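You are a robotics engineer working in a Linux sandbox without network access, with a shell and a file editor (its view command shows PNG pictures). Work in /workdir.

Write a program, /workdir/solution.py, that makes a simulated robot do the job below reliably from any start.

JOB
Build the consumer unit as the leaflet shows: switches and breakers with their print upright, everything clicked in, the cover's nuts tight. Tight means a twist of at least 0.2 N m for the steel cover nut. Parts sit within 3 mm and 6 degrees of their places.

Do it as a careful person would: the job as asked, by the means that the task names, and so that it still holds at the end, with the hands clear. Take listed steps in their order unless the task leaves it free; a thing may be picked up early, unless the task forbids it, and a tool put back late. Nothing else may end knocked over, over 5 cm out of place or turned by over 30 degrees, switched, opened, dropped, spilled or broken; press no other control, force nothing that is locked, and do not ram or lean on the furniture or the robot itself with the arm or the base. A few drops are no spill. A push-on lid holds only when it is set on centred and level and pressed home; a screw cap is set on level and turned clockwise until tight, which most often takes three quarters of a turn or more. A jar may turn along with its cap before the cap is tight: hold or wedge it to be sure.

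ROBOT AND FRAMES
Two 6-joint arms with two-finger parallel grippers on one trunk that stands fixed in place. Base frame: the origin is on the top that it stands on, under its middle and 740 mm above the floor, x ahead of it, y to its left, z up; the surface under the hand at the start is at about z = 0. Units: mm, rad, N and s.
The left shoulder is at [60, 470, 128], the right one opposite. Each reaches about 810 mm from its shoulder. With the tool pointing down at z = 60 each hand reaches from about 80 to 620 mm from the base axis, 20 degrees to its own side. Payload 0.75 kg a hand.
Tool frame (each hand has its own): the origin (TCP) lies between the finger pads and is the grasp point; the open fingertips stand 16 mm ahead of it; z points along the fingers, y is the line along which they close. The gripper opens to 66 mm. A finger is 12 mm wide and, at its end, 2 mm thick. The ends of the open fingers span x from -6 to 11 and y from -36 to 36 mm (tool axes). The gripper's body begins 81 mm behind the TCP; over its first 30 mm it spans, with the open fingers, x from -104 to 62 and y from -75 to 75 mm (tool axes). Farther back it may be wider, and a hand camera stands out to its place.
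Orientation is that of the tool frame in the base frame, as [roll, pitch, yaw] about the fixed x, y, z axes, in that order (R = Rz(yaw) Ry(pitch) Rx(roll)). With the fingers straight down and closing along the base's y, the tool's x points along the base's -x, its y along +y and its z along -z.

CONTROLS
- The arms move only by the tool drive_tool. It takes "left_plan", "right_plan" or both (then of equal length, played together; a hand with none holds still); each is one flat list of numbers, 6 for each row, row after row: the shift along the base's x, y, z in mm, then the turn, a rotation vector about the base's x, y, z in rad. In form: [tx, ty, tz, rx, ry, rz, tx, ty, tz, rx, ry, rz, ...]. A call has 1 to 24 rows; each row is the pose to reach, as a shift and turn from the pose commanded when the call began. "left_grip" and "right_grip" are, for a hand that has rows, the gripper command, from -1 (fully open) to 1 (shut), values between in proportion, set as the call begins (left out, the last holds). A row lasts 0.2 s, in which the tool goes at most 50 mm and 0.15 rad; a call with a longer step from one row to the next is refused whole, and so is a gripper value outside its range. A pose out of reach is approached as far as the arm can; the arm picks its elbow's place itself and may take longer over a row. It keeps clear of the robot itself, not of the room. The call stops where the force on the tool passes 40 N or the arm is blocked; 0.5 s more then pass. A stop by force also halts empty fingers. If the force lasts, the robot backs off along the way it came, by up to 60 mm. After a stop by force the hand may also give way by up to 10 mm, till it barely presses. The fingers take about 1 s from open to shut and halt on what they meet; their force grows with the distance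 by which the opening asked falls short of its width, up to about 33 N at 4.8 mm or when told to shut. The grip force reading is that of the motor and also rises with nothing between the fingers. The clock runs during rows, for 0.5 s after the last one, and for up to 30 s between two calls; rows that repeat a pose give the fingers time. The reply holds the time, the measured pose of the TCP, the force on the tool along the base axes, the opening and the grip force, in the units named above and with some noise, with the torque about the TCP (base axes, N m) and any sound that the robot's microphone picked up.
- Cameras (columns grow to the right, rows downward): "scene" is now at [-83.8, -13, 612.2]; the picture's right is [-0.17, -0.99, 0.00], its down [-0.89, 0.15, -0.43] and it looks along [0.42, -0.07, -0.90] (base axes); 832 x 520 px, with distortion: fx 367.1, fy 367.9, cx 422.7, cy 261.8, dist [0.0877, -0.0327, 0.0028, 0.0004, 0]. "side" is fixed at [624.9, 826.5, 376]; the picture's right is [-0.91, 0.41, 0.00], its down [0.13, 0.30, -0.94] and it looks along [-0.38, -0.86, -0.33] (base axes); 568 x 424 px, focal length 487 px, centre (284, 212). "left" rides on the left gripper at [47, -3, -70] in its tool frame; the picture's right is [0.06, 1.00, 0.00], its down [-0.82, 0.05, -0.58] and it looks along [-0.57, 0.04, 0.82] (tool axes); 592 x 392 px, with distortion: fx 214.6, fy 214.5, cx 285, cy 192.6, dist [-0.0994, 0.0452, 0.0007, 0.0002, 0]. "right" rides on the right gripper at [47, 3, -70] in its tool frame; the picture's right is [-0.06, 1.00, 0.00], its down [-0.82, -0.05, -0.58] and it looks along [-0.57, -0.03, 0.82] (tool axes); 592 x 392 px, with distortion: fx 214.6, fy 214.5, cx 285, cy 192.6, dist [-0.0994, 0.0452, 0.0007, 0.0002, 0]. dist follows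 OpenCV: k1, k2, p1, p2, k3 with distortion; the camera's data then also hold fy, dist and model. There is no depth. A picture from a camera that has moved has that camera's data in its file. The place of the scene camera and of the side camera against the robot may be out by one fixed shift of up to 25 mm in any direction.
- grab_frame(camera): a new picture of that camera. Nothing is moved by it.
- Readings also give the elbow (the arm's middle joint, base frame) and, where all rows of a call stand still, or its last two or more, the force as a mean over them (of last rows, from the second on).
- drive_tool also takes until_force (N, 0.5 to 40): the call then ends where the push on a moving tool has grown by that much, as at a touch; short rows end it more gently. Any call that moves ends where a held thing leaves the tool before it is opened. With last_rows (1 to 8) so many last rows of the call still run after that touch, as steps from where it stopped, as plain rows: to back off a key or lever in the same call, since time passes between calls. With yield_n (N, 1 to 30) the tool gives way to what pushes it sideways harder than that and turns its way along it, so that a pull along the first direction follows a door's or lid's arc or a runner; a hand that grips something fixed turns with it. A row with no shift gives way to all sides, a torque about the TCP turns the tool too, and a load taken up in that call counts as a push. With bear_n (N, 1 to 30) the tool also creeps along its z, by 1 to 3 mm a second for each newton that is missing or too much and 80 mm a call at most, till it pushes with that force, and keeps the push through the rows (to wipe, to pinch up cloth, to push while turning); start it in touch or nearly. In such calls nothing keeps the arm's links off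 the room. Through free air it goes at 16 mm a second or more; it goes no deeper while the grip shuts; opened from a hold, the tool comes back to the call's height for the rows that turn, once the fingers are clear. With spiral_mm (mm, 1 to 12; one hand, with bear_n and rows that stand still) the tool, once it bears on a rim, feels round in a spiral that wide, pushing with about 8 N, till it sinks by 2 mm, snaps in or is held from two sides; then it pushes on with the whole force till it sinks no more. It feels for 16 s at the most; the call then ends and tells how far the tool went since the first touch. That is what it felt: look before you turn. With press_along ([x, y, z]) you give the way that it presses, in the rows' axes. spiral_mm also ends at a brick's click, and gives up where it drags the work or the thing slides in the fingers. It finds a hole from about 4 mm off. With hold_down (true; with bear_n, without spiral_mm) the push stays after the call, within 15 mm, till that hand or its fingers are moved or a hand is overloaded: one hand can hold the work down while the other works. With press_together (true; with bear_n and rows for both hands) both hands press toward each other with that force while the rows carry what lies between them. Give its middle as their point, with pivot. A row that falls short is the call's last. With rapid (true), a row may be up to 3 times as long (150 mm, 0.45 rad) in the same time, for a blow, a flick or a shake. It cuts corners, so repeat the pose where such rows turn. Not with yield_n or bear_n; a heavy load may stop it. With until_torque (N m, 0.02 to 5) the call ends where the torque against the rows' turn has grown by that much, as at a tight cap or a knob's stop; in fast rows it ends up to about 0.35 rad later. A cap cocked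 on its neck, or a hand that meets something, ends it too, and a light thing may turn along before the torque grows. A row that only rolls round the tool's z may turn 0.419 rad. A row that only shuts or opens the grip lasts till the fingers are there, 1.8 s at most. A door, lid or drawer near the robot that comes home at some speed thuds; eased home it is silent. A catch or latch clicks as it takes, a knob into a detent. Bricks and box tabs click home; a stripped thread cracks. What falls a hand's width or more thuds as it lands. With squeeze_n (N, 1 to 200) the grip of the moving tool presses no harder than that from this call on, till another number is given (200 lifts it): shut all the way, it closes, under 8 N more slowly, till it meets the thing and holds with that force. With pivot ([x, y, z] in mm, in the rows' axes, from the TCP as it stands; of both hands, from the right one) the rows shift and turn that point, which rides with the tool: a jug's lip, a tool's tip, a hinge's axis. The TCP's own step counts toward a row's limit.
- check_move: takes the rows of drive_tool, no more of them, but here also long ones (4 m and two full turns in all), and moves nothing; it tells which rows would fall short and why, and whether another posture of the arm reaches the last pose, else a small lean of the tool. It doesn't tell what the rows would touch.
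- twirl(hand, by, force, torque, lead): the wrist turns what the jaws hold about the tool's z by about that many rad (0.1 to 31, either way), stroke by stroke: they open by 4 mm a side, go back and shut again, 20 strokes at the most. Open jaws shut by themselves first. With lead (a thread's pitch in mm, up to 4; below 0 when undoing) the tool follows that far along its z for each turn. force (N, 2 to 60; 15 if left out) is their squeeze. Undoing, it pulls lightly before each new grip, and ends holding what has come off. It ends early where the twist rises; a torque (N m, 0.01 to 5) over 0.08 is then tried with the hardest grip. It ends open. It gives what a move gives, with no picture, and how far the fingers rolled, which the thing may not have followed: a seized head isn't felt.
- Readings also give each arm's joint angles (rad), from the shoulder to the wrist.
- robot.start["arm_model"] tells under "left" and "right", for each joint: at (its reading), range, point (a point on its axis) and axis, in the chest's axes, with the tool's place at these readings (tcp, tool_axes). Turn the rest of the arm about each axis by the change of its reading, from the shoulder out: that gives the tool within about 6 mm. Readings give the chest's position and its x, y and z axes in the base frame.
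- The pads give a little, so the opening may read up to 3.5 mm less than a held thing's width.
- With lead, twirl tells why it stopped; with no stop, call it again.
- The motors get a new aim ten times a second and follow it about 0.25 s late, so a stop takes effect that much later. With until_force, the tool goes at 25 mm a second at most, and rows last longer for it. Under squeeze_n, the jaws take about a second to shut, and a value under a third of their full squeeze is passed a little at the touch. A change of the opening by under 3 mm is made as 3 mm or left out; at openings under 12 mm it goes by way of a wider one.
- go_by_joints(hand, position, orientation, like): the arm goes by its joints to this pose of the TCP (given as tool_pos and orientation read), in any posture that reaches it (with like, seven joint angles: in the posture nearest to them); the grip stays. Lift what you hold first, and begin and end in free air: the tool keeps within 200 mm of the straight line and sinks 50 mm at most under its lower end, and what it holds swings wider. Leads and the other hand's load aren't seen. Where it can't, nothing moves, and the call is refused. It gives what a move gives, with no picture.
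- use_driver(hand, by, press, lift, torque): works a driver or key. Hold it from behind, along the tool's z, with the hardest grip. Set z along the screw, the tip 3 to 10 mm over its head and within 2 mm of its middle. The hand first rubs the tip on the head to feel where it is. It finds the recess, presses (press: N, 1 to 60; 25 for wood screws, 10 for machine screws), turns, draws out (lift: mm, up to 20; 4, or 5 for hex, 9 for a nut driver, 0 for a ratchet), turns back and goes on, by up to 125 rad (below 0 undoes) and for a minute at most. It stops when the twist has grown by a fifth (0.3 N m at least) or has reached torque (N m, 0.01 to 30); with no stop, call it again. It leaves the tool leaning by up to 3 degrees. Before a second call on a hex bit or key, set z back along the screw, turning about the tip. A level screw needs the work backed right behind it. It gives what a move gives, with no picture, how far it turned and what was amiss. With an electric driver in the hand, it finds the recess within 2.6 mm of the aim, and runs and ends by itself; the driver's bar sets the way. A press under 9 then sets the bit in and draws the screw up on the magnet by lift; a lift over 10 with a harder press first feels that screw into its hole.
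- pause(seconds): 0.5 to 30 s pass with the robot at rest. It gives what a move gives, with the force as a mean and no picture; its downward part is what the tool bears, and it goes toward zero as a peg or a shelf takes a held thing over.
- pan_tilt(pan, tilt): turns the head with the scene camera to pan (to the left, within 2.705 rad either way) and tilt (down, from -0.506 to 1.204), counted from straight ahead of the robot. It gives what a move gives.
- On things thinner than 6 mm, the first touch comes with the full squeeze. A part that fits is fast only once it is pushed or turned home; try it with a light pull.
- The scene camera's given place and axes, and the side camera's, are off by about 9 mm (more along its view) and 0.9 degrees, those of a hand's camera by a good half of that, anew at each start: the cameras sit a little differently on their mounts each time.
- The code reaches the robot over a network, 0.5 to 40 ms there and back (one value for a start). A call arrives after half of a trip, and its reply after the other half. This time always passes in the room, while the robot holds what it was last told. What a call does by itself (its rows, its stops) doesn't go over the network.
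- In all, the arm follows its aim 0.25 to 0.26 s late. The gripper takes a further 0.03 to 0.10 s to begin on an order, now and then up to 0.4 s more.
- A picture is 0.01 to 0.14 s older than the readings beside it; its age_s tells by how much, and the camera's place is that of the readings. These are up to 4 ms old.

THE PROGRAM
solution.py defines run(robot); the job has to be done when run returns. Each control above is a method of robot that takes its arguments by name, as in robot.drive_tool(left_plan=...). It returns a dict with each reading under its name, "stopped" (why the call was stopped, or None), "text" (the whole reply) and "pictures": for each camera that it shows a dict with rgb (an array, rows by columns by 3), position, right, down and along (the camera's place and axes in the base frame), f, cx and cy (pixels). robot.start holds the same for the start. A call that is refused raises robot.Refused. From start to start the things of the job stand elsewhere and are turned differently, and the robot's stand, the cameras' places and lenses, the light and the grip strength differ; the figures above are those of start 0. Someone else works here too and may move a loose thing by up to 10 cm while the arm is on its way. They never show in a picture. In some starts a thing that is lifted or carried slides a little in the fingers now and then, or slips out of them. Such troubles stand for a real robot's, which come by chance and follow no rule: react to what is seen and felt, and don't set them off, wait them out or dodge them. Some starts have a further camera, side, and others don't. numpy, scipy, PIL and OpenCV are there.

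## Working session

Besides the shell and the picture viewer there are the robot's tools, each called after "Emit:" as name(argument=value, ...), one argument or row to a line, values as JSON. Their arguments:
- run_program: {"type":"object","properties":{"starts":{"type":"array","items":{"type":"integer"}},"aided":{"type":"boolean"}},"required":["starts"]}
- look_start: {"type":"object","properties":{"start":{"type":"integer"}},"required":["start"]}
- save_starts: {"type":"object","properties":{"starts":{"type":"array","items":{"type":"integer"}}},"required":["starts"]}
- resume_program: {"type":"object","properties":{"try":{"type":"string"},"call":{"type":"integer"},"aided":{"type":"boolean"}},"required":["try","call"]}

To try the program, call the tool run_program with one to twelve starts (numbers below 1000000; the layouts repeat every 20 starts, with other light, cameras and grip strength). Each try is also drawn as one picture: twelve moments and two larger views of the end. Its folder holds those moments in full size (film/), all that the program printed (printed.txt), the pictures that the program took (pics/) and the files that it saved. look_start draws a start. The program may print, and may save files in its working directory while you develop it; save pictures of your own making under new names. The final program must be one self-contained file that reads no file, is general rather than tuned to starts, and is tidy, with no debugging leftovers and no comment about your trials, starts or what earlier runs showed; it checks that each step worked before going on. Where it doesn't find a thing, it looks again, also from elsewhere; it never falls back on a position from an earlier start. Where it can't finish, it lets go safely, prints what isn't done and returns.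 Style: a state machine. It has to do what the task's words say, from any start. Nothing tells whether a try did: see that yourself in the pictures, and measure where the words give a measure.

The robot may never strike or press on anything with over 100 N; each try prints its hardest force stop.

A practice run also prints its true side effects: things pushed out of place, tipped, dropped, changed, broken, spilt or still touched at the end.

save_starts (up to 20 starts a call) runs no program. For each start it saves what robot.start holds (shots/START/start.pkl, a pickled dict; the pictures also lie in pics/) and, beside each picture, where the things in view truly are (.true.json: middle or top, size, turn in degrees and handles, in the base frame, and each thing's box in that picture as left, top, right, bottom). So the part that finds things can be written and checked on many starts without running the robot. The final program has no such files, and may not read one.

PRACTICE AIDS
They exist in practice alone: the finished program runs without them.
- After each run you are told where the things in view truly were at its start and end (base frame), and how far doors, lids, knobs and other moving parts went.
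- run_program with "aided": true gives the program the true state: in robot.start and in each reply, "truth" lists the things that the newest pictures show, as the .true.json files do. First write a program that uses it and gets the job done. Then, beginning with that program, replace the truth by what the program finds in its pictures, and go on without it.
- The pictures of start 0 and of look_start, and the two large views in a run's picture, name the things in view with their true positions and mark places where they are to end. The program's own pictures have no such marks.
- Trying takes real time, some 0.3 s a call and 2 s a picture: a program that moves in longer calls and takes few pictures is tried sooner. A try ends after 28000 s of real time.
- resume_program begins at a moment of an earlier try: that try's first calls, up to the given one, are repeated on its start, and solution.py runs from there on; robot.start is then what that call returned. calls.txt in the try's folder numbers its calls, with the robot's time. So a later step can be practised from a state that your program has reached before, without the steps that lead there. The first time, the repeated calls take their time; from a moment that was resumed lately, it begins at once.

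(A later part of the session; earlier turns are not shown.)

```bash
cd /workdir; cat src/f_view.py src/e_belief.py
```

```text
# ---------------------------------------------------------------- looking

TABLE = np.array([(85, -540), (670, 540)])
NUDGE = spread((5, 5, 0), (0, 0, 3))


def on_table(points):
    """Whether points lie over the table, and off the feet of the arms and of the camera's post."""
    flat = points[..., :2]
    feet = np.min([norm(flat - foot[:2], axis=-1) for foot in (*SHOULDERS.values(), np.zeros(2))], 0)
    return ((flat > TABLE[0]) & (flat < TABLE[1])).all(-1) & (feet > 125)


class Camera(Frame):
    def __init__(self, belief, name, local, doubt, parent=None):
        super().__init__(belief, local, doubt, parent)
        self.name, self.gains = name, np.ones(3)

    def balance(self, colours):
        """Sets the gains so that the bright, nearly grey ones among these colours come out grey."""
        for width in (0.22, 0.1):
            red, blue, bright = tints(colours)
            grey = colours[(np.hypot(red, blue) < width) & (bright > 110) & (bright < 235)]
            if len(grey) > 20:
                change = np.median(grey[:, 1:2] / grey, axis=0)
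                self.gains, colours = self.gains * change, colours * change


class Scene:
    """The things that are known, the ground under them, and the steps that are left."""

    def __init__(self):
        self.belief, self.steps = Belief(), list(STEPS)
        self.bench, self.base, self.parts = None, None, []

    @property
    def things(self):
        return [self.base] * bool(self.base) + self.parts

    def missing(self, kind):
        """How many more parts of a kind the steps call for than are known and not in doubt."""
        return sum(step[0] is kind for step in self.steps) - sum(part.kind is kind and part.misses < 2 for part in self.parts)

    def build_in(self, part):
        """Ticks a step off, and makes its part one with the base."""
        kind, seat = self.steps.pop(0)
        self.parts.remove(part)
        self.base.kind = unit_of(self.base.kind.shape.solids + [(apply(seat, c), paint) for c, paint in kind.shape.solids])

    def ground(self, points, margin=0):
        points = np.asarray(points, float)[..., :2]
        if not self.bench:
            return np.zeros(points.shape[:-1])
        local = (points - self.bench.pose[:2, 3]) @ self.bench.pose[:2, :2]
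        return MAT_TOP * ((local > BENCH.shape.low[:2] - margin) & (local < BENCH.shape.high[:2] + margin)).all(-1)

    def over_base(self, kind, T):
        """Whether a part at a pose reaches in over the base's rim."""
        if not kind.entry:
            return False
        local = apply(inverse(self.base.pose) @ T, kind.beads)
        return (np.abs(local[:, :2]) < BASE.shape.high[:2] - 6).all(1).any()

    def laid(self, kind, R, middle, shift, turn):
        """Where a thing comes to rest over a point, and the doubt about that, which is more on the mat's edge."""
        T = kind.resting(R, middle, 0)
        hull = apply(T, kind.shape.hull)
        feet = hull[hull[:, 2] < MAT_TOP - 1]
        under = self.ground(feet + 4 * unit(feet - feet.mean(0)))
        if np.ptp(under) == 0:
            tilt = min(0.4, 17 / kind.shape.radius)
            return shifted(T, UP * under[0]), spread((shift, shift, 0.35), (tilt, tilt, turn))
        tilt = min(12, 450 / np.ptp(feet[:, :2], axis=0).min())
        return shifted(T, UP * (under.mean() + self.ground(middle)) / 2), spread((shift, shift, 4), (tilt, tilt, turn))

    def blindness(self, part, eye):
        """How poor the view of a part is from a place: hidden, untelling, or the same as an earlier one."""
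        points = apply(part.pose, part.kind.shape.face[:20]) - eye
        others = [(thing.kind.shape, shifted(thing.pose, -eye)) for thing in self.things if thing is not part]
        hidden = (cast(others, unit(points))[0] < norm(points, axis=1)).mean()
        return 4 * hidden + 8 * part.untold(eye) + 2 * sum(norm(eye - vantage) < 70 for vantage in part.vantages)

    def settle(self, part):
        """Corrects the belief by the fact that a loose part touches the ground and doesn't sink into it."""
        if not part.kind.entry or part.parent or self.over_base(part.kind, part.pose):
            return
        for _ in range(3):
            points = apply(part.pose, part.kind.beads)
            least, most = (points[:, 2] - self.ground(points, margin) for margin in (2.5, -2.5))
            gaps = least if least.min() > 0 else most
            if least.min() > 1.5 or most.min() < -1:
                self.belief.update(part.slopes(points[gaps.argmin()])[2:3], np.eye(1), -gaps.min(keepdims=True))


class Sighting:
    """A kind of part, fitted to a picture from a guess at its pose, and how well it suits the picture.

    If its kind is in doubt, its twins are tried too, and a nut has to show its hole.
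    """

    def __init__(self, view, kind, guess, doubt, others, in_doubt=False, tries=1):
        eye, picture, fits = view.camera.pose, view.picture, []
        into = lever(np.zeros(3), eye[:3, :3].T)
        for seed in range(tries):
            fits.append(Fit(picture, kind.shape, inverse(eye) @ guess, into @ doubt @ into.T + spread(0.2, 0.1), others, seed))
            if fits[-1].match > 0.88 or not fits[-1].searched:
                break
        fit = max(fits, key=lambda fit: fit.match)
        if in_doubt and kind in TWINS:
            kind = max(TWINS[kind], key=lambda twin: Surface(picture, twin.shape, fit.pose, others, 66.1).evidence)
        self.kind, self.fit, self.pose = kind, fit, eye @ fit.pose
        self.surface = Surface(picture, kind.shape, fit.pose, others)
        if in_doubt and kind is NUT:
            hole = fit.hits[norm(fit.outline.points[:, :2], axis=1) < 4]
            fit.match *= min(1.0, hole.sum() / (0.8 * len(hole) + 0.1))
        spare = fit.match - (0.8 if kind is NUT else 0.7)
        self.good = spare > 0 and self.surface.match + min(spare, 0.1) > 0.6 and fit.support > 10
        self.merit = self.surface.evidence + 8 * (fit.hits - 0.6) @ (fit.outline.length * fit.outline.weight)
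        self.merit *= 0.8 if kind.rare[kind.stance_of(self.pose)] else 1
        if kind.round:
            self.merit *= fit.match ** (5 if kind is NUT else 1) / mottling(picture, kind.shape, fit.pose)


class Guesses:
    """A kind's stances over spots on the ground, scored by how much of the free picture they explain."""

    def __init__(self, view, kind, spots, pitch, free, rare):
        shape, picture = kind.shape, view.picture
        self.picture, self.kind, self.into = picture, kind, inverse(view.camera.pose)
        turned = (self.into[:3, :3] @ kind.stances).transpose(1, 0, 2)
        paint, edges = shape.face_paint[:80], np.flatnonzero(shape.sharp & ~shape.drawn)
        self.area = np.float32(shape.face_area * np.bincount(shape.face_paint)[paint] / np.bincount(paint)[paint])
        materials, layer = np.unique(paint, return_inverse=True)
        self.worth = np.array([picture.evidence(material) for material in materials])
        self.layer = np.int32(layer * len(free))
        self.face, self.normal = (np.float32(turned @ v[:80].T) for v in (shape.face - shape.middle, shape.face_normal))
        edges = edges[np.argsort(shape.edge_lot[edges])[:110]]
        self.edge, self.run, self.left, self.right = (np.float32(turned @ v[edges].T) for v in (
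            shape.edge - shape.middle, unit(shape.run), shape.left, shape.right))

        spots = np.column_stack([spots, view.scene.ground(spots)])
        around = spots + np.vstack([np.eye(3)[:2], -np.eye(3)[:2], [0, 0, 0]])[:, None] * shape.radius / 3
        around = apply(self.into, around + UP * kind.heights.mean())
        at = picture.index(*picture.pixel(*around.T))
        likely = ((self.worth[np.bincount(layer).argmax(), at] > 0.3) & free[at]).any(1)
        distance = np.median(norm(around[:, likely], axis=2)) if likely.any() else 1000
        self.edges = picture.edges(int(np.clip(0.8 * pitch * picture.f / distance, 2, 12)))
        stances = np.flatnonzero(rare | ~kind.rare)
        self.stance = np.tile(stances, likely.sum())
        self.middle = np.repeat(spots[likely], len(stances), 0) + kind.heights[self.stance, None] * UP
        self.score = np.zeros(len(self.stance))
        for count, least in ((16, 0.1), (48, 0.3)):
            self.keep(self.by_colour(np.arange(len(self.score)), free, count)[1] > least)
        self.rescore(np.arange(len(self.score)), free)

    def keep(self, which):
        self.stance, self.middle, self.score = self.stance[which], self.middle[which], self.score[which]

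    def batches(self, rows):
        """The guesses, some at a time: their stances, their middles and the directions from these to the camera."""
        for i in range(0, len(rows), 500):
            middle = np.float32(apply(self.into, self.middle[rows[i:i + 500]]))
            yield slice(i, i + 500), self.stance[rows[i:i + 500]], middle.T[..., None], -unit(middle).T[..., None]

    def by_colour(self, rows, free, count=80):
        """The evidence of the faces, and that for each square mm of them."""
        score, whole = np.zeros((2, len(rows)))
        for part, stance, middle, sight in self.batches(rows):
            area = np.maximum((self.normal[:, stance, :count] * sight).sum(0), 0) * self.area[:count]
            at = self.picture.index(*self.picture.pixel(*(middle + self.face[:, stance, :count])))
            score[part] = (area * free.take(at) * self.worth.take(self.layer[:count] + at)).sum(1)
            whole[part] = area.sum(1)
        return score, score / (whole + 1)

    def by_edges(self, rows, free):
        """The share of the edges that show."""
        share = np.zeros(len(rows))
        for part, stance, middle, sight in self.batches(rows):
            left, right = ((normal[:, stance] * sight).sum(0) > 0 for normal in (self.left, self.right))
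            points, run = middle + self.edge[:, stance], self.run[:, stance]
            u, v = run[:2] - points[:2] * (run[2] / np.maximum(points[2], 1))
            at, length = self.picture.index(*self.picture.pixel(*points)), np.sqrt(u * u + v * v + 1e-6)
            weight = ((left != right) + np.float32(0.3) * (left & right)) * length
            hits = (self.edges[0].take(at) * (v * v - u * u) - self.edges[1].take(at) * 2 * u * v) / length ** 2
            share[part] = (np.where(free.take(at), np.maximum(hits, 0), 0.25) * weight).sum(1) / (weight.sum(1) + 1e-6)
        return share

    def rescore(self, rows, free):
        colour, density = self.by_colour(rows, free)
        self.score[rows] = 0
        rows, colour = rows[density > 0.3], colour[density > 0.3]
        self.score[rows] = colour * np.maximum(self.by_edges(rows, free) - 0.15, 0) ** 1.5
        self.keep(self.score > 0)

    def take(self, place, reach):
        """Takes the guesses near a place out, and yields the best of those that differ."""
        near = norm(self.middle[:, :2] - place[:2], axis=1) < reach
        rows, chosen = np.flatnonzero(near), []
        for row in rows[np.argsort(-self.score[rows])][:150]:
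            R, middle = self.kind.stances[self.stance[row]], self.middle[row]
            if all(norm(middle - at) > 0.7 * reach or self.kind.turn_between(R, other) > 0.45 for other, at in chosen):
                chosen.append((R, middle))
                yield self.score[row] * 0.93 ** len(chosen), self.kind, R, middle
        self.keep(~near)


class View:
    """One picture, and what it tells about the scene. robot lists the shapes of the arms with their poses."""

    def __init__(self, scene, camera, shot, robot):
        self.scene, self.camera, self.shot = scene, camera, shot
        self.picture = Picture(shot, camera.gains)
        self.robot = [(shape, inverse(camera.pose) @ T) for shape, T in robot]

    def placed(self, without=None):
        into = inverse(self.camera.pose)
        return self.robot + [(thing.kind.shape, into @ thing.pose) for thing in self.scene.things if thing is not without]

    def slopes(self, frame, point):
        return (frame.slopes(point) if frame else 0) - self.camera.slopes(point)

    def doubt(self, frame, point):
        slopes = self.slopes(frame, point)
        return slopes @ self.scene.belief.covariance @ slopes.T

    def sight(self, thing, slack=np.zeros((6, 6)), in_doubt=False):
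        into = lever(np.zeros(3), thing.parent.pose[:3, :3]) if thing.parent else np.eye(6)
        doubt = self.doubt(thing, thing.pose[:3, 3]) + into @ slack @ into.T
        return Sighting(self, thing.kind, thing.pose, doubt, self.placed(thing), in_doubt, 3)

    def take(self, thing, fit):
        """Lets a fit of a thing correct the belief."""
        eye, distance = self.camera.pose, norm(fit.pose[:3, 3])
        floor = spread(0.1 + 0.0006 * distance, 0.1 + 5 / fit.shape.radius)
        floor[:3, :3] += np.outer(fit.pose[:3, 3], fit.pose[:3, 3]) * (0.002 + 0.1 / fit.shape.radius) ** 2
        softer = np.linalg.inv(np.eye(6) + fit.information @ floor)
        pull = fit.pull + fit.information @ difference(fit.pose, inverse(eye) @ thing.pose)
        slopes = lever(np.zeros(3), eye[:3, :3].T) @ self.slopes(thing, thing.pose[:3, 3])
        self.scene.belief.update(slopes, softer @ fit.information, softer @ pull)

    def track(self, thing, slack=None):
        """Corrects the belief by a thing where it is expected, or shifted within a slack; tells whether it showed."""
        sighting = self.sight(thing)
        if slack is not None and not (sighting.good and sighting.fit.match > 0.85):
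            wider = self.sight(thing, slack)
            if wider.good and (not sighting.good or wider.fit.match > sighting.fit.match + 0.04):
                sighting = wider
                thing.loosen(slack)
        if sighting.good:
            self.take(thing, sighting.fit)
            self.scene.settle(thing)
        return sighting.good

    def best_way_round(self, sighting, thing):
        """A sighting of a thing, or a better one with the thing turned end for end."""
        rivals = [Sighting(self, sighting.kind, sighting.pose @ flip, spread(2.5, 3), self.placed(thing), True, 2)
                  for flip in sighting.kind.flips]
        return max([sighting, *rivals], key=lambda rival: (rival.good, rival.merit))

    def on_ground(self, pixels):
        """Where the rays through pixels meet the table; far off for those that don't."""
        rays, eye = self.picture.rays(pixels) @ self.camera.pose[:3, :3].T, self.camera.pose[:3, 3]
        return eye[:2] + rays[..., :2] * eye[2] / np.maximum(-rays[..., 2:], 1e-3)

    def over_table(self):
        """Every third pixel of those that show the table or what lies on it."""
        pixels = np.mgrid[:self.picture.width:3, :self.picture.height:3].reshape(2, -1).T
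        return pixels[on_table(self.on_ground(pixels)) & self.picture.usable(pixels)]

    def find_bench(self):
        picture, pixels = self.picture, self.over_table()
        blue = picture.suits([MATERIAL['mat']])[MATERIAL['mat']].reshape(picture.valid.shape) > 0.5
        pixels = pixels[cv2.erode(blue.astype(np.uint8), np.ones((5, 5))).take(picture.index(*pixels.T)) > 0]
        if len(pixels) < 200:
            return None
        middle, size, angle = cv2.minAreaRect(np.float32(self.on_ground(pixels)))
        R = rot_z((radians(angle) + pi / 2 * (size[0] < size[1])) % pi - pi)
        guess = pose(R, np.array([*middle, MAT_TOP]) - R[:, 1] * BENCH.shape.middle[1])
        sighting = Sighting(self, BENCH, guess, spread((15, 15, 1), (0.1, 0.1, 2)) + self.doubt(None, guess[:3, 3]), [])
        return sighting if sighting.fit.match > 0.55 else None

    def free(self, without):
        """The pixels that neither the robot nor a known thing covers."""
        placed = self.placed(without) + [(BENCH.shape, inverse(self.camera.pose) @ self.scene.bench.pose)]
        solids = [apply(T, corners) for shape, T in placed for corners, material in shape.solids
                  if material not in ('mat', 'wood')]
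        return (self.picture.valid & ~self.picture.covered(solids, 1)).ravel()

    def find(self, kinds, centre, radius, without=None, rare=False, patience=4):
        """Yields the best sighting at each place near a point where something unexplained looks like these kinds."""
        scene, size = self.scene, kinds[0].shape.radius
        pitch, reach = max(4.0, size / 11), 8 + 0.3 * size
        spots = np.mgrid[-radius:radius:pitch, -radius:radius:pitch].reshape(2, -1).T
        spots = spots[(norm(spots, axis=1) <= radius) & on_table(spots + centre[:2])] + centre[:2]
        free = self.free(without)
        lists = [Guesses(self, kind, spots, pitch, free, rare) for kind in kinds]
        while patience and any(len(guesses.score) for guesses in lists):
            first = max(lists, key=lambda guesses: guesses.score.max(initial=0))
            place = first.middle[first.score.argmax()]
            tries = sorted((guess for guesses in lists for guess in guesses.take(place, reach)), key=lambda t: -t[0])
            sightings, others = [], self.placed(without)
            for score, kind, R, middle in tries[:8]:
                if score > 0.3 * tries[0][0]:
                    guess, doubt = scene.laid(kind, R, middle, pitch, 8)
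                    doubt += self.doubt(scene.bench, guess[:3, 3])
                    sightings.append(Sighting(self, kind, guess, doubt, others, in_doubt=True))
            best = max(sightings, key=lambda sighting: sighting.merit)
            if not best.good:
                patience -= 1
                continue
            yield best
            free = self.free(without)
            for guesses in lists:
                guesses.rescore(np.flatnonzero(norm(guesses.middle - place, axis=1) < 170), free)

    def adopt(self, sighting, thing=None):
        """Makes a sighting a new loose thing, or the new state of a known one, and returns that."""
        scene, kind = self.scene, sighting.kind
        up = sighting.pose[:3, :3] @ kind.stances[kind.stance_of(sighting.pose), 2]
        local, doubt = scene.laid(kind, rot_between(up, UP) @ sighting.pose[:3, :3],
                                  apply(sighting.pose, kind.shape.middle), 50, 20)
        askew = max(0.0, math.acos(min(up[2], 1)) - radians(3))
        doubt += spread((0, 0, askew * kind.shape.radius), math.degrees(askew))
        if scene.over_base(kind, sighting.pose):
            local, doubt = sighting.pose, spread(10, 10)
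        thing = thing or Thing(scene.belief, kind, local, doubt)
        thing.kind = kind
        thing.put(local, doubt)
        self.take(thing, sighting.fit)
        scene.settle(thing)
        return thing

    def find_again(self, thing, radius):
        """Looks afresh at what lies near a thing's place, and tells whether it is there."""
        kinds = FAMILY.get(thing.kind, [thing.kind])
        sightings = [self.sight(thing, in_doubt=True),
                     *itertools.islice(self.find(kinds, thing.middle, radius, thing, True, 2), 1)]
        best = self.best_way_round(max(sightings, key=lambda sighting: (sighting.good, sighting.merit)), thing)
        return best.good and bool(self.adopt(best, thing))

    def surface(self, thing):
        return Surface(self.picture, thing.kind.shape, inverse(self.camera.pose) @ thing.pose, self.placed(thing))

    def follow_up(self, thing):
        """Tracks a loose thing whose place is in plain view; looks round for it if it has gone, and at last forgets it."""
        if self.surface(thing).share > 0.5:
            thing.misses = 0 if self.track(thing, NUDGE) or self.find_again(thing, 130) else thing.misses + 1
            if thing.misses > 2 and thing in self.scene.parts:
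                self.scene.parts.remove(thing)

    def take_stock(self, centre, radius, rare):
        """Adopts the missing parts that show near a point."""
        for family in FAMILIES:
            found = self.find(family, centre, radius, rare=rare)
            while max(map(self.scene.missing, family)) > 0 and (sighting := next(found, None)):
                self.scene.parts.append(self.adopt(sighting))


# ---------------------------------------------------------------- what is believed about the poses

class Belief:
    """A Kalman filter over the errors of everything that is only estimated."""

    def __init__(self):
        self.covariance, self.owners = np.zeros((0, 0)), []

    def enrol(self, owner, size):
        owner.belief, owner.slots = self, slice(len(self.covariance), len(self.covariance) + size)
        self.covariance = np.pad(self.covariance, (0, size))
        self.owners.append(owner)

    def fade(self, owner, kept, added):
        """Keeps a share of an owner's error and adds a new one with the given covariance."""
        self.covariance[owner.slots] *= kept
        self.covariance[:, owner.slots] *= kept
        self.covariance[owner.slots, owner.slots] += added

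    def update(self, slopes, information, pull):
        across = self.covariance @ slopes.T
        gain = across @ np.linalg.inv(np.eye(len(slopes)) + information @ slopes @ across)
        self.covariance -= gain @ information @ across.T
        self.covariance = (self.covariance + self.covariance.T) / 2
        step = gain @ pull
        for owner in self.owners:
            owner.correct(step[owner.slots])


def lever(arm, R=np.eye(3)):
    """Carries a shift and turn, given in the axes R, over to a point at the end of an arm."""
    return np.block([[R, -skew(arm) @ R], [np.zeros((3, 3)), R]])


class Frame:
    """Something with an estimated pose against its parent, or against the robot's base."""

    def __init__(self, belief, local, doubt, parent=None):
        belief.enrol(self, 6)
        self.put(local, doubt, parent)

    def put(self, local, doubt, parent=None):
        self.local, self.parent = local, parent
        self.belief.fade(self, 0, doubt)

    def loosen(self, doubt):
        self.belief.fade(self, 1, doubt)

    def correct(self, step):
        self.local = nudged(self.local, step)

    @property
    def pose(self):
        return self.parent.pose @ self.local if self.parent else self.local

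    def slopes(self, point):
        """How a point that rides on this frame shifts and turns with each of the belief's errors."""
        slopes = self.parent.slopes(point) if self.parent else np.zeros((6, len(self.belief.covariance)))
        slopes[:, self.slots] += lever(point - self.pose[:3, 3], self.parent.pose[:3, :3] if self.parent else np.eye(3))
        return slopes


class Linkage:
    """An arm whose joints truly stand off their readings, by a fixed amount and with their load."""

    def __init__(self, belief, side):
        belief.enrol(self, 12)
        belief.fade(self, 0, np.diag(np.array([12, 8, 12, 45, 30, 40, 0, 1, 2, 15, 15, 0]) / 1000) ** 2)
        self.side, self.errors = side, np.zeros(12)
        self.read(LOWEST)

    def read(self, q):
        self.q, self.loads = q, Posture(self.side, q).loads()
        self.correct(0)

    def correct(self, step):
        self.errors += step
        self.posture = Posture(self.side, self.q + self.offsets(self.loads))
        self.pose = self.posture.tool

    def offsets(self, loads):
        return self.errors[:6] + self.errors[6:] * loads

    def slopes(self, point):
        slopes, jacobian = np.zeros((6, len(self.belief.covariance))), self.posture.jacobian(point)
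        slopes[:, self.slots] = np.hstack([jacobian, jacobian * self.loads])
        return slopes


class Thing(Frame):
    """Something that lies loose, is held by a hand's tool or sits in the base.

    vantages are where it was inspected from; misses counts the looks and grasps in a row that didn't find it.
    """

    def __init__(self, belief, kind, local, doubt):
        super().__init__(belief, local, doubt)
        self.kind, self.vantages, self.misses = kind, [], 0

    @property
    def middle(self):
        return apply(self.pose, self.kind.shape.middle)

    def untold(self, eye):
        """How far a camera at that place is from having a view that tells which way round the thing is."""
        return max(0.0, 0.55 - unit(eye - self.middle) @ self.pose[:3, 2]) * len(self.kind.flips)
```

```bash
cd /workdir; cat src/c1_gripper.py src/c2_parts.py src/c3_kinds.py
```

```text
# ---------------------------------------------------------------- the gripper, in its tool frame

TIP = np.array([2.5, 0.0, 16.0])
OPEN = 66.0
SIDES = (-1, 1)


def finger_solids(opening):
    """Both fingers: two struts each that meet in the tip, and the root behind them."""
    apex = [(0.8, 0.1, 16), (0.8, 1.0, 16), (0.8, 1.85, -1.5), (0.8, 7.9, -1.5)]
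    struts = [apex + [(7.6, 0.1, 16), (7.6, 1.0, 16), (17.35, 5.3, -36), (17.65, 24.5, -36),
                      (7.8, 5.3, -36), (7.8, 24.5, -36)],
              apex + [(-2.6, 0.1, 16), (-2.6, 1.0, 16), (-21.3, 5.2, -36), (-21.3, 20.8, -36),
                      (-10.8, 5.2, -36), (-10.8, 20.8, -36)]]
    roots = [[(x, y, z) for y in (5.3, 26.5) for x, z in outline] for outline in (
        ((7.8, -36), (17.5, -36), (24.5, -43), (27, -51), (25, -59), (18, -62)),
        ((-10.8, -36), (-21.3, -36), (-27, -52), (-25, -60), (-18, -62)),
        ((-20, -57), (20, -57), (-20, -78), (20, -78)))]
    return [((np.array(corners) + (0, opening / 2, 0)) * (1, side, 1), 'robot')
            for side in (1, -1) for corners in struts + roots]


@functools.lru_cache(maxsize=None)
def finger_shape(opening):
    return Shape(finger_solids(opening), pitch=0.7, lowest=-31)


def fingers(opening):
    return finger_shape(round(opening * 2) / 2)


# The rail, the motor, the blind housing and the camera.
HAND_BODY = [box((-30, 20), (-76, 76), (-108, -76), 'robot'), box((-38, 22), (-25, 25), (-200, -105), 'robot'),
             box((-106, -36), (-23, 23), (-140, -86), 'robot'), box((20, 64), (-17, 17), (-102, -64), 'robot')]
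HAND_SHAPE = Shape(HAND_BODY, pitch=10)
UPPER_ARM_SHAPE = Shape([box((-45, 100), (-60, 60), (-40, 335), 'robot')], pitch=20)
FOREARM_SHAPE = Shape([box((-40, FOREARM + 35), (-42, 42), (-32, 32), 'robot')], pitch=20)


def finger_section(back):
    """A finger's extent in x, and outward from its tip's inner face, that far behind its tip."""
    return ((max(-2.6 - 0.36 * back, -27), 7.6 + 0.19 * back + 9 * (back > 55)),
            (min(0.1 * back, 5.3), min(1 + 0.42 * back, 26.5)))


@functools.lru_cache(maxsize=None)
def hand_beads(opening):
    """Spheres, as rows of x, y, z and radius, that stand for the hand where it must keep clear of things."""
    beads = []
    for back, side in itertools.product((0, 5, 11, 18, 26, 35, 45, 56, 68), SIDES):
        (x0, x1), (y0, y1), r = *finger_section(back), 0.07 * back
        beads += [(x, side * (opening / 2 + y), TIP[2] - back, r)
                  for x in np.linspace(x0 + r, x1 - r, 3) for y in (y0 + r, y1 - r)]
    for corners, _ in HAND_BODY:
        counts = np.round(np.ptp(corners, axis=0) / 24).astype(int)
        cell = np.ptp(corners, axis=0) / counts
        beads += [(*(corners.min(0) + cell * (np.array(i) + 0.5)), norm(cell) / 2) for i in np.ndindex(*counts)]
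    return np.array(beads)


def hand_blocks(opening):
    """Boxes that stand for the hand where it is in the other hand's way."""
    solids = list(HAND_BODY)
    for (near, far), side in itertools.product(itertools.pairwise((0, 7, 15, 25, 38, 54, 94)), SIDES):
        x, y = finger_section(far)
        solids.append(box(x, (side * opening / 2, side * (opening / 2 + y[1])), (TIP[2] - near, TIP[2] - far), 'robot'))
    return blocks_of(solids)


# ---------------------------------------------------------------- the parts, z up from their undersides

MAT_TOP = 9.0
FLOOR = 4.3
BAR_SEATS = {'orange': (15.7, -41.9, 62), 'green': (54.9, 55.9, 40), 'blue': (-54.9, 55.9, 40)}
HOLES = ((-108, -52), (108, -52))
STUDS = ((-122, 0), (122, 0))


def bench_solids():
    """The mat with its label, and the leaflet that leans on its stand."""
    c, s = math.cos(radians(60)), math.sin(radians(60))
    sheet = [(122 + a * c + b * s, 3 + a * s - b * c) for a in (0, 300) for b in (0, 3)]
    return [box((-428, 428), (-204, 324), (-0.2, 0), 'mat'), box((-428, 428), (-204, 324), (-MAT_TOP, -0.2), 'wood'),
            box((255, 408), (271, 306), (0, 0.2), 'white'), slab((-210, 210), sheet, 'white')]


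def base_solids():
    solids = [box((-140, 140), (-80, 80), (0, FLOOR), 'white'),
              box((-107.4, 107.4), (-16.75, 16.75), (FLOOR, 23.5), 'white'),
              box((-107.4, 107.4), (-16.75, 16.75), (23.5, 23.9), 'rail')]
    stop = ((99.6, 23.9), (107, 23.9), (107, 40), (102.6, 40), (99.6, 36.8))
    wall = ((0, FLOOR), (4, FLOOR), (4, 11.6), (1.8, 11.6), (0, 9.2))
    for s, stud, hole in zip(SIDES, STUDS, HOLES):
        solids += [box((-140, 140), (s * 80, s * 76.8), (0, 15.3), 'white'),
                   box((s * 140, s * 136.8), (-80, 80), (0, 15.3), 'white'),
                   (np.array([(s * x, y, z) for x, z in stop for y in (-15, 15)]), 'grey'),
                   lathe(*stud, [(7.1, FLOOR), (7.1, 63.5)], 'white'),
                   lathe(*stud, [(2.95, 63.5), (2.95, 83.3), (1.8, 85)], 'steel', 12),
                   lathe(*hole, [(10.6, FLOOR), (10.6, FLOOR + 0.3)], 'black', 16),
                   *ring(*hole, [(10.4, FLOOR), (14.3, FLOOR), (14.3, 10.4), (10.4, 10.4)], 'white')]
    for colour, (x, y, half) in BAR_SEATS.items():
        solids.append(box((x - half, x + half), (y - 4.9, y + 4.9), (FLOOR, FLOOR + 0.3), colour))
        for s in SIDES:
            solids.append((np.array([(x + s * (half + 0.5 + a), y + b * 10.6, z) for a, z in wall for b in SIDES]), 'white'))
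            solids += [slab((x + s * (half + 0.5), x + s * (half - 10.2)), [(y + b * (6.6 + a), z) for a, z in wall],
                            'white') for b in SIDES]
    return solids


def module_solids(colour, poles):
    """A breaker or switch with its print toward +y; with no colour, the blanking module."""
    half, body = 9 * poles - 0.35, 'white' if colour else 'grey'
    foot = ((18, 5.7), (41, 5.7), (18, 2.3), (19.8, 0), (41, 0))
    solids = [box((-half, half), (-41, 41), (5.7, 44), body),
              box((0.4 - half, half - 0.4), (-22.4, 22.4), (44, 66.2), body),
              *(slab((-half, half), [(s * y, z) for y, z in foot], body) for s in SIDES)]
    if colour:
        solids += [box((0.5 - half, half - 0.5), (-20.8, 4.2), (66.2, 66.4), colour),
                   box((3.3 - half, half - 3.3), (-14.6, -7.1), (66.2, 74.1), colour)]
        for s, x in itertools.product(SIDES, 18 * np.arange(poles) - 9 * (poles - 1)):
            solids += [lathe(x, s * 32.1, [(4.1, 44), (4.1, 44.3)], 'steel', 10),
                       box((x - 3.7, x + 3.7), (s * 41, s * 41.2), (21.8, 30.7), 'black')]
    return solids


def bar_solids(colour):
    return [box((-40, 40), (-6, 6), (0, 15), colour), box((-36.3, 36.3), (-4.2, 4.2), (15, 24), 'brass'),
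            *(lathe(9.2 * (i - 3.5), 0, [(2.5, 24), (2.5, 25.3)], 'steel', 8) for i in range(8))]


def busbar_solids():
    return [box((-62, 62), (-6, 6), (0, 13), 'orange'),
            *(box((x - 2.7, x + 2.7), (-3.6, 3.6), (13, 14), 'copper') for x in range(-54, 55, 18))]


def grommet_solids():
    return [lathe(0, 0, [(9.1, 0), (10.1, 1), (10.1, 6)], 'black'), lathe(0, 0, [(14, 6), (14, 17)], 'black', 24),
            lathe(0, 0, [(10.3, 17), (10.3, 17.9), (7.1, 21)], 'black')]


def nut_solids():
    return [lathe(0, 0, [(7, 0), (7, 4)], 'mirror', 12), lathe(0, 0, [(12.4, 4), (13, 4.6)], 'steel', 24),
            lathe(0, 0, [(13, 4.6), (13, 14.4)], 'mirror', 24), lathe(0, 0, [(13, 14.4), (12.4, 15)], 'steel', 24),
            lathe(0, 0, [(3.1, -0.1), (3.1, 15.1)], 'black', 12)]


def cover_solids():
    handle = ((30, 3, 54), (27, 6, 54), (30, 3, 65), (27, 6, 65), (27, 3, 68), (27, 3, 51))
    solids = []
    for s, stud in zip(SIDES, STUDS):
        solids += [box((-140, 140), (s * 23.8, s * 80), (49, 51), 'white'),
                   box((s * 100.3, s * 140), (-23.8, 23.8), (49, 51), 'white'),
                   box((-140, 140), (s * 77, s * 80), (0, 49), 'white'),
                   box((s * 137, s * 140), (-77, 77), (0, 49), 'white'),
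                   (np.array([(a * x, s * 52 + b * y, z) for a in SIDES for b in SIDES for x, y, z in handle]), 'grey'),
                   lathe(*stud, [(3.75, 51), (3.75, 51.1)], 'black', 12)]
    return solids


X, Y, Z = np.eye(3)
Grip = collections.namedtuple('Grip', 'tool width seating')


def grips(point, closing, outward, leans, width, seats=False, rise=0, sink=0, tip=TIP):
    """Grips with the fingertips at a point, the hand leaning about the line that it closes along.

    A leaning hand holds the part farther out by up to rise, and reaches past the point by up to sink.
    """
    found = []
    for lean, flip in itertools.product(leans, SIDES):
        z, y = -rot(closing * radians(lean)) @ outward, flip * closing
        R = np.column_stack([np.cross(y, z), y, z])
        at = point + (outward * rise + z * sink) * abs(math.sin(radians(lean)))
        found.append(Grip(pose(R, at - R @ tip), width, (lean / 27) ** 2 if seats and abs(lean) <= 45 else np.inf))
    return found


def module_grips(poles):
    """Across the nose, which seats it; across its height and across its width, to move it."""
    found = grips((0, 0, 50.5), Y, Z, range(-90, 91, 15), 44.8, True, 7)
    for x, y in itertools.product(SIDES, SIDES):
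        found += grips((0, 33 * y, 22), Z, x * X, (-30, 0, 30), 44)
    for lean in range(0, 360, 45):
        outward = rot_x(radians(lean)) @ Z
        found += grips(np.array([0, 0, 28]) + 11 * outward, X, outward, [0], 18 * poles - 0.7)
    return found


def bar_grips(height, hold):
    """Across the middle, which seats it; across one end, to hand it over."""
    return grips((0, 0, hold), Y, Z, range(-45, 46, 15), 12, True, 1.5) \
        + grips((29, 0, 7), Y, Z, range(30, 181, 30), 12) + grips((-29, 0, 7), Y, Z, range(-180, -29, 30), 12) \
        + [grip for s in SIDES
           for grip in grips((28 * s, 0, height / 2), Z, X * s, (-90, -75, -60, -45, 45, 60, 75, 90), height)]


# How a part goes in: the heights over its seat at which it meets what guides it and at which it is surely
# inside that, how well it has to be lined up, how far along the rail it is aimed off, and whether it clicks.
Entry = collections.namedtuple('Entry', 'meets inside tolerance aside clicks', defaults=[0, True])


class Kind:
    """What the parts of one sort share: their shape, how they lie, and how they are held.

    ups and rare_ups are the directions that point up as they lie. Half turns about the axes in halves leave
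    them the same, and about those in flips nearly so, which is best told by looking at their tops.
    """

    def __init__(self, name, shape, ups, rare_ups=(), halves=(), flips=(), round_=False, grips=(), entry=None):
        self.name, self.shape, self.round, self.entry = name, shape, round_, entry
        self.grips = [grip for grip in grips if self.clears(grip)]
        self.halves = [np.eye(3)] + [rot(axis * pi) for axis in halves]
        self.same = np.array([self.turned(R) for half in self.halves
                              for R in turns(np.arange(24 if round_ else 1) * pi / 12, 2) @ half])
        self.flips = [self.turned(rot(axis * pi)) for axis in flips]
        self.blocks = blocks_of(shape.solids)
        self.beads = thinned(shape.edge[shape.sharp], 2 + shape.radius / 12)
        stances = []
        for i, up in enumerate([*ups, *rare_ups]):
            rest = rot_between(up, UP) if up[2] >= 0 else rot_x(pi)
            period = next(n for n in (1, 15, 30) if self.turn_between(rot_z(n * pi / 15) @ rest, rest) < 0.01)
            stances += [(rot_z(n * pi / 15) @ rest, i >= len(ups)) for n in range(period)]
        self.stances, self.rare = map(np.array, zip(*stances))
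        self.heights = self.stances[:, 2] @ shape.middle - (self.stances[:, 2] @ shape.hull.T).min(1)

    def clears(self, grip):
        """Whether the fingers, a little open, are clear of the part."""
        beads = hand_beads(round(grip.width + 4))
        return (self.shape.distance(apply(grip.tool, beads[:, :3])) - beads[:, 3]).min() > 0

    def stance_of(self, T):
        """The number of a stance that has the same side up as a pose."""
        return (self.stances[:, 2] @ T[2, :3]).argmax()

    def turned(self, R):
        return pose(R, self.shape.middle - R @ self.shape.middle)

    def turn_between(self, A, B):
        """The least turn that makes two orientations look the same."""
        if self.round:
            return min(math.acos(np.clip(A[:, 2] @ B @ half[:, 2], -1, 1)) for half in self.halves)
        return min(math.acos(np.clip((np.sum(A * (B @ half)) - 1) / 2, -1, 1)) for half in self.halves)

    def resting(self, R, middle, ground):
        """The pose with this orientation that has its middle over a point and touches the ground."""
        return pose(R, (*(middle[:2] - (R @ self.shape.middle)[:2]), ground - (self.shape.hull @ R[2]).min()))


def unit_of(solids):
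    """The base with whatever has been built into it."""
    return Kind('base', Shape(solids, lines=[((x, -16, 23.9), (x, 16, 23.9)) for x in range(-81, 82, 18)]), [Z])


def module(name, colour, poles):
    lying = [X, -X]
    return Kind(name, Shape(module_solids(colour, poles), 1.0), [Z] + lying * (poles - 1), lying * (2 - poles) + [Y, -Y],
                flips=[Z], grips=module_grips(poles), entry=Entry(5, 4, sizes((1.2, 1.2, 2), 1.3), -0.5))


def terminal_bar(name, colour):
    return Kind(name, Shape(bar_solids(colour), 0.8), [Z, Y], [-Z], [Z], grips=bar_grips(25, 9),
                entry=Entry(7.3, 6, sizes((0.9, 0.9, 2), (2.5, 1.3, 1.1))))


BENCH, BASE = Kind('bench', Shape(bench_solids(), 3.0), [Z]), unit_of(base_solids())
COVER = Kind('cover', Shape(cover_solids(), 1.5), [Z], halves=[Z], grips=grips((0, -52, 56), Y, Z, range(-45, 46, 15), 12, True, 4),
             entry=Entry(23, 10, sizes((0.7, 0.7, 2), (1, 0.7, 0.35)), clicks=False))
GROMMET = Kind('grommet', Shape(grommet_solids(), 0.6), [Z, X], [-Z, unit(X + Z)], flips=[X], round_=True,
               grips=grips((0, 0, 11), Y, Z, range(0, 181, 10), 28, True, 1.5, 2.5),
               entry=Entry(6, 4.5, sizes((0.8, 0.8, 2), (2, 2, 180))))
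NUT = Kind('nut', Shape(nut_solids(), 0.6), [Z], [X, -Z], round_=True,
           grips=grips((0, 0, 8), Y, Z, [0], 26, True, tip=TIP * Z)
           + grips((0, 0, 9), Y, Z, range(15, 181, 15), 26, False, 1, 2),
           entry=Entry(18.5, 13, sizes((0.7, 0.7, 2), (1.5, 1.5, 180)), clicks=False))
BUSBAR = Kind('busbar', Shape(busbar_solids(), 0.8), [Z], [Y, -Z], [Z], [X], grips=bar_grips(14, 6),
              entry=Entry(7.3, 6, sizes((0.8, 0.8, 2), (2.5, 1, 0.7)), clicks=False))
EARTH_BAR, NEUTRAL_BAR = terminal_bar('earth bar', 'green'), terminal_bar('neutral bar', 'blue')
MAIN_SWITCH, TRIP_SWITCH = module('main switch', 'red', 2), module('trip switch', 'black', 2)
YELLOW, BLUE, GREEN = (module(f'{colour} breaker', colour, 1) for colour in ('yellow', 'blue', 'green'))
BLANK = Kind('blanking module', Shape(module_solids(None, 1), 1.0), [Z, X], [Y, -Z], [Z], grips=module_grips(1),
             entry=Entry(21, 4, sizes((0.9, 1.2, 2), 1.1), 1.0))
BARS = (BUSBAR, EARTH_BAR, NEUTRAL_BAR)
MODULES = (MAIN_SWITCH, TRIP_SWITCH, YELLOW, BLUE, GREEN, BLANK)
# Kinds that are searched for together, and those that differ by the colour of their levers alone.
FAMILIES = ((COVER,), MODULES, (BUSBAR,), (EARTH_BAR,), (NEUTRAL_BAR,), (GROMMET, NUT))
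FAMILY = {kind: family for family in FAMILIES for kind in family}
TWINS = {kind: twins for twins in (MODULES[:2], MODULES[2:5]) for kind in twins}

# The leaflet's steps: a kind of part, and its seat in the base.
STEPS = [(kind, pose(None, seat)) for kind, seat in (
    *((GROMMET, (*hole, FLOOR + 0.1)) for hole in HOLES),
    *((kind, (*seat[:2], FLOOR)) for kind, seat in zip(BARS, BAR_SEATS.values())),
    *((kind, (x, 0, 19)) for kind, x in ((MAIN_SWITCH, -81), (TRIP_SWITCH, -45), (YELLOW, -18), (YELLOW, 0), (BLUE, 18),
                                         (BLUE, 36), (GREEN, 54), (GREEN, 72), (BLANK, 90))),
    (COVER, (0, 0, 15.3)),
    *((NUT, (*stud, 66.3)) for stud in STUDS))]
```

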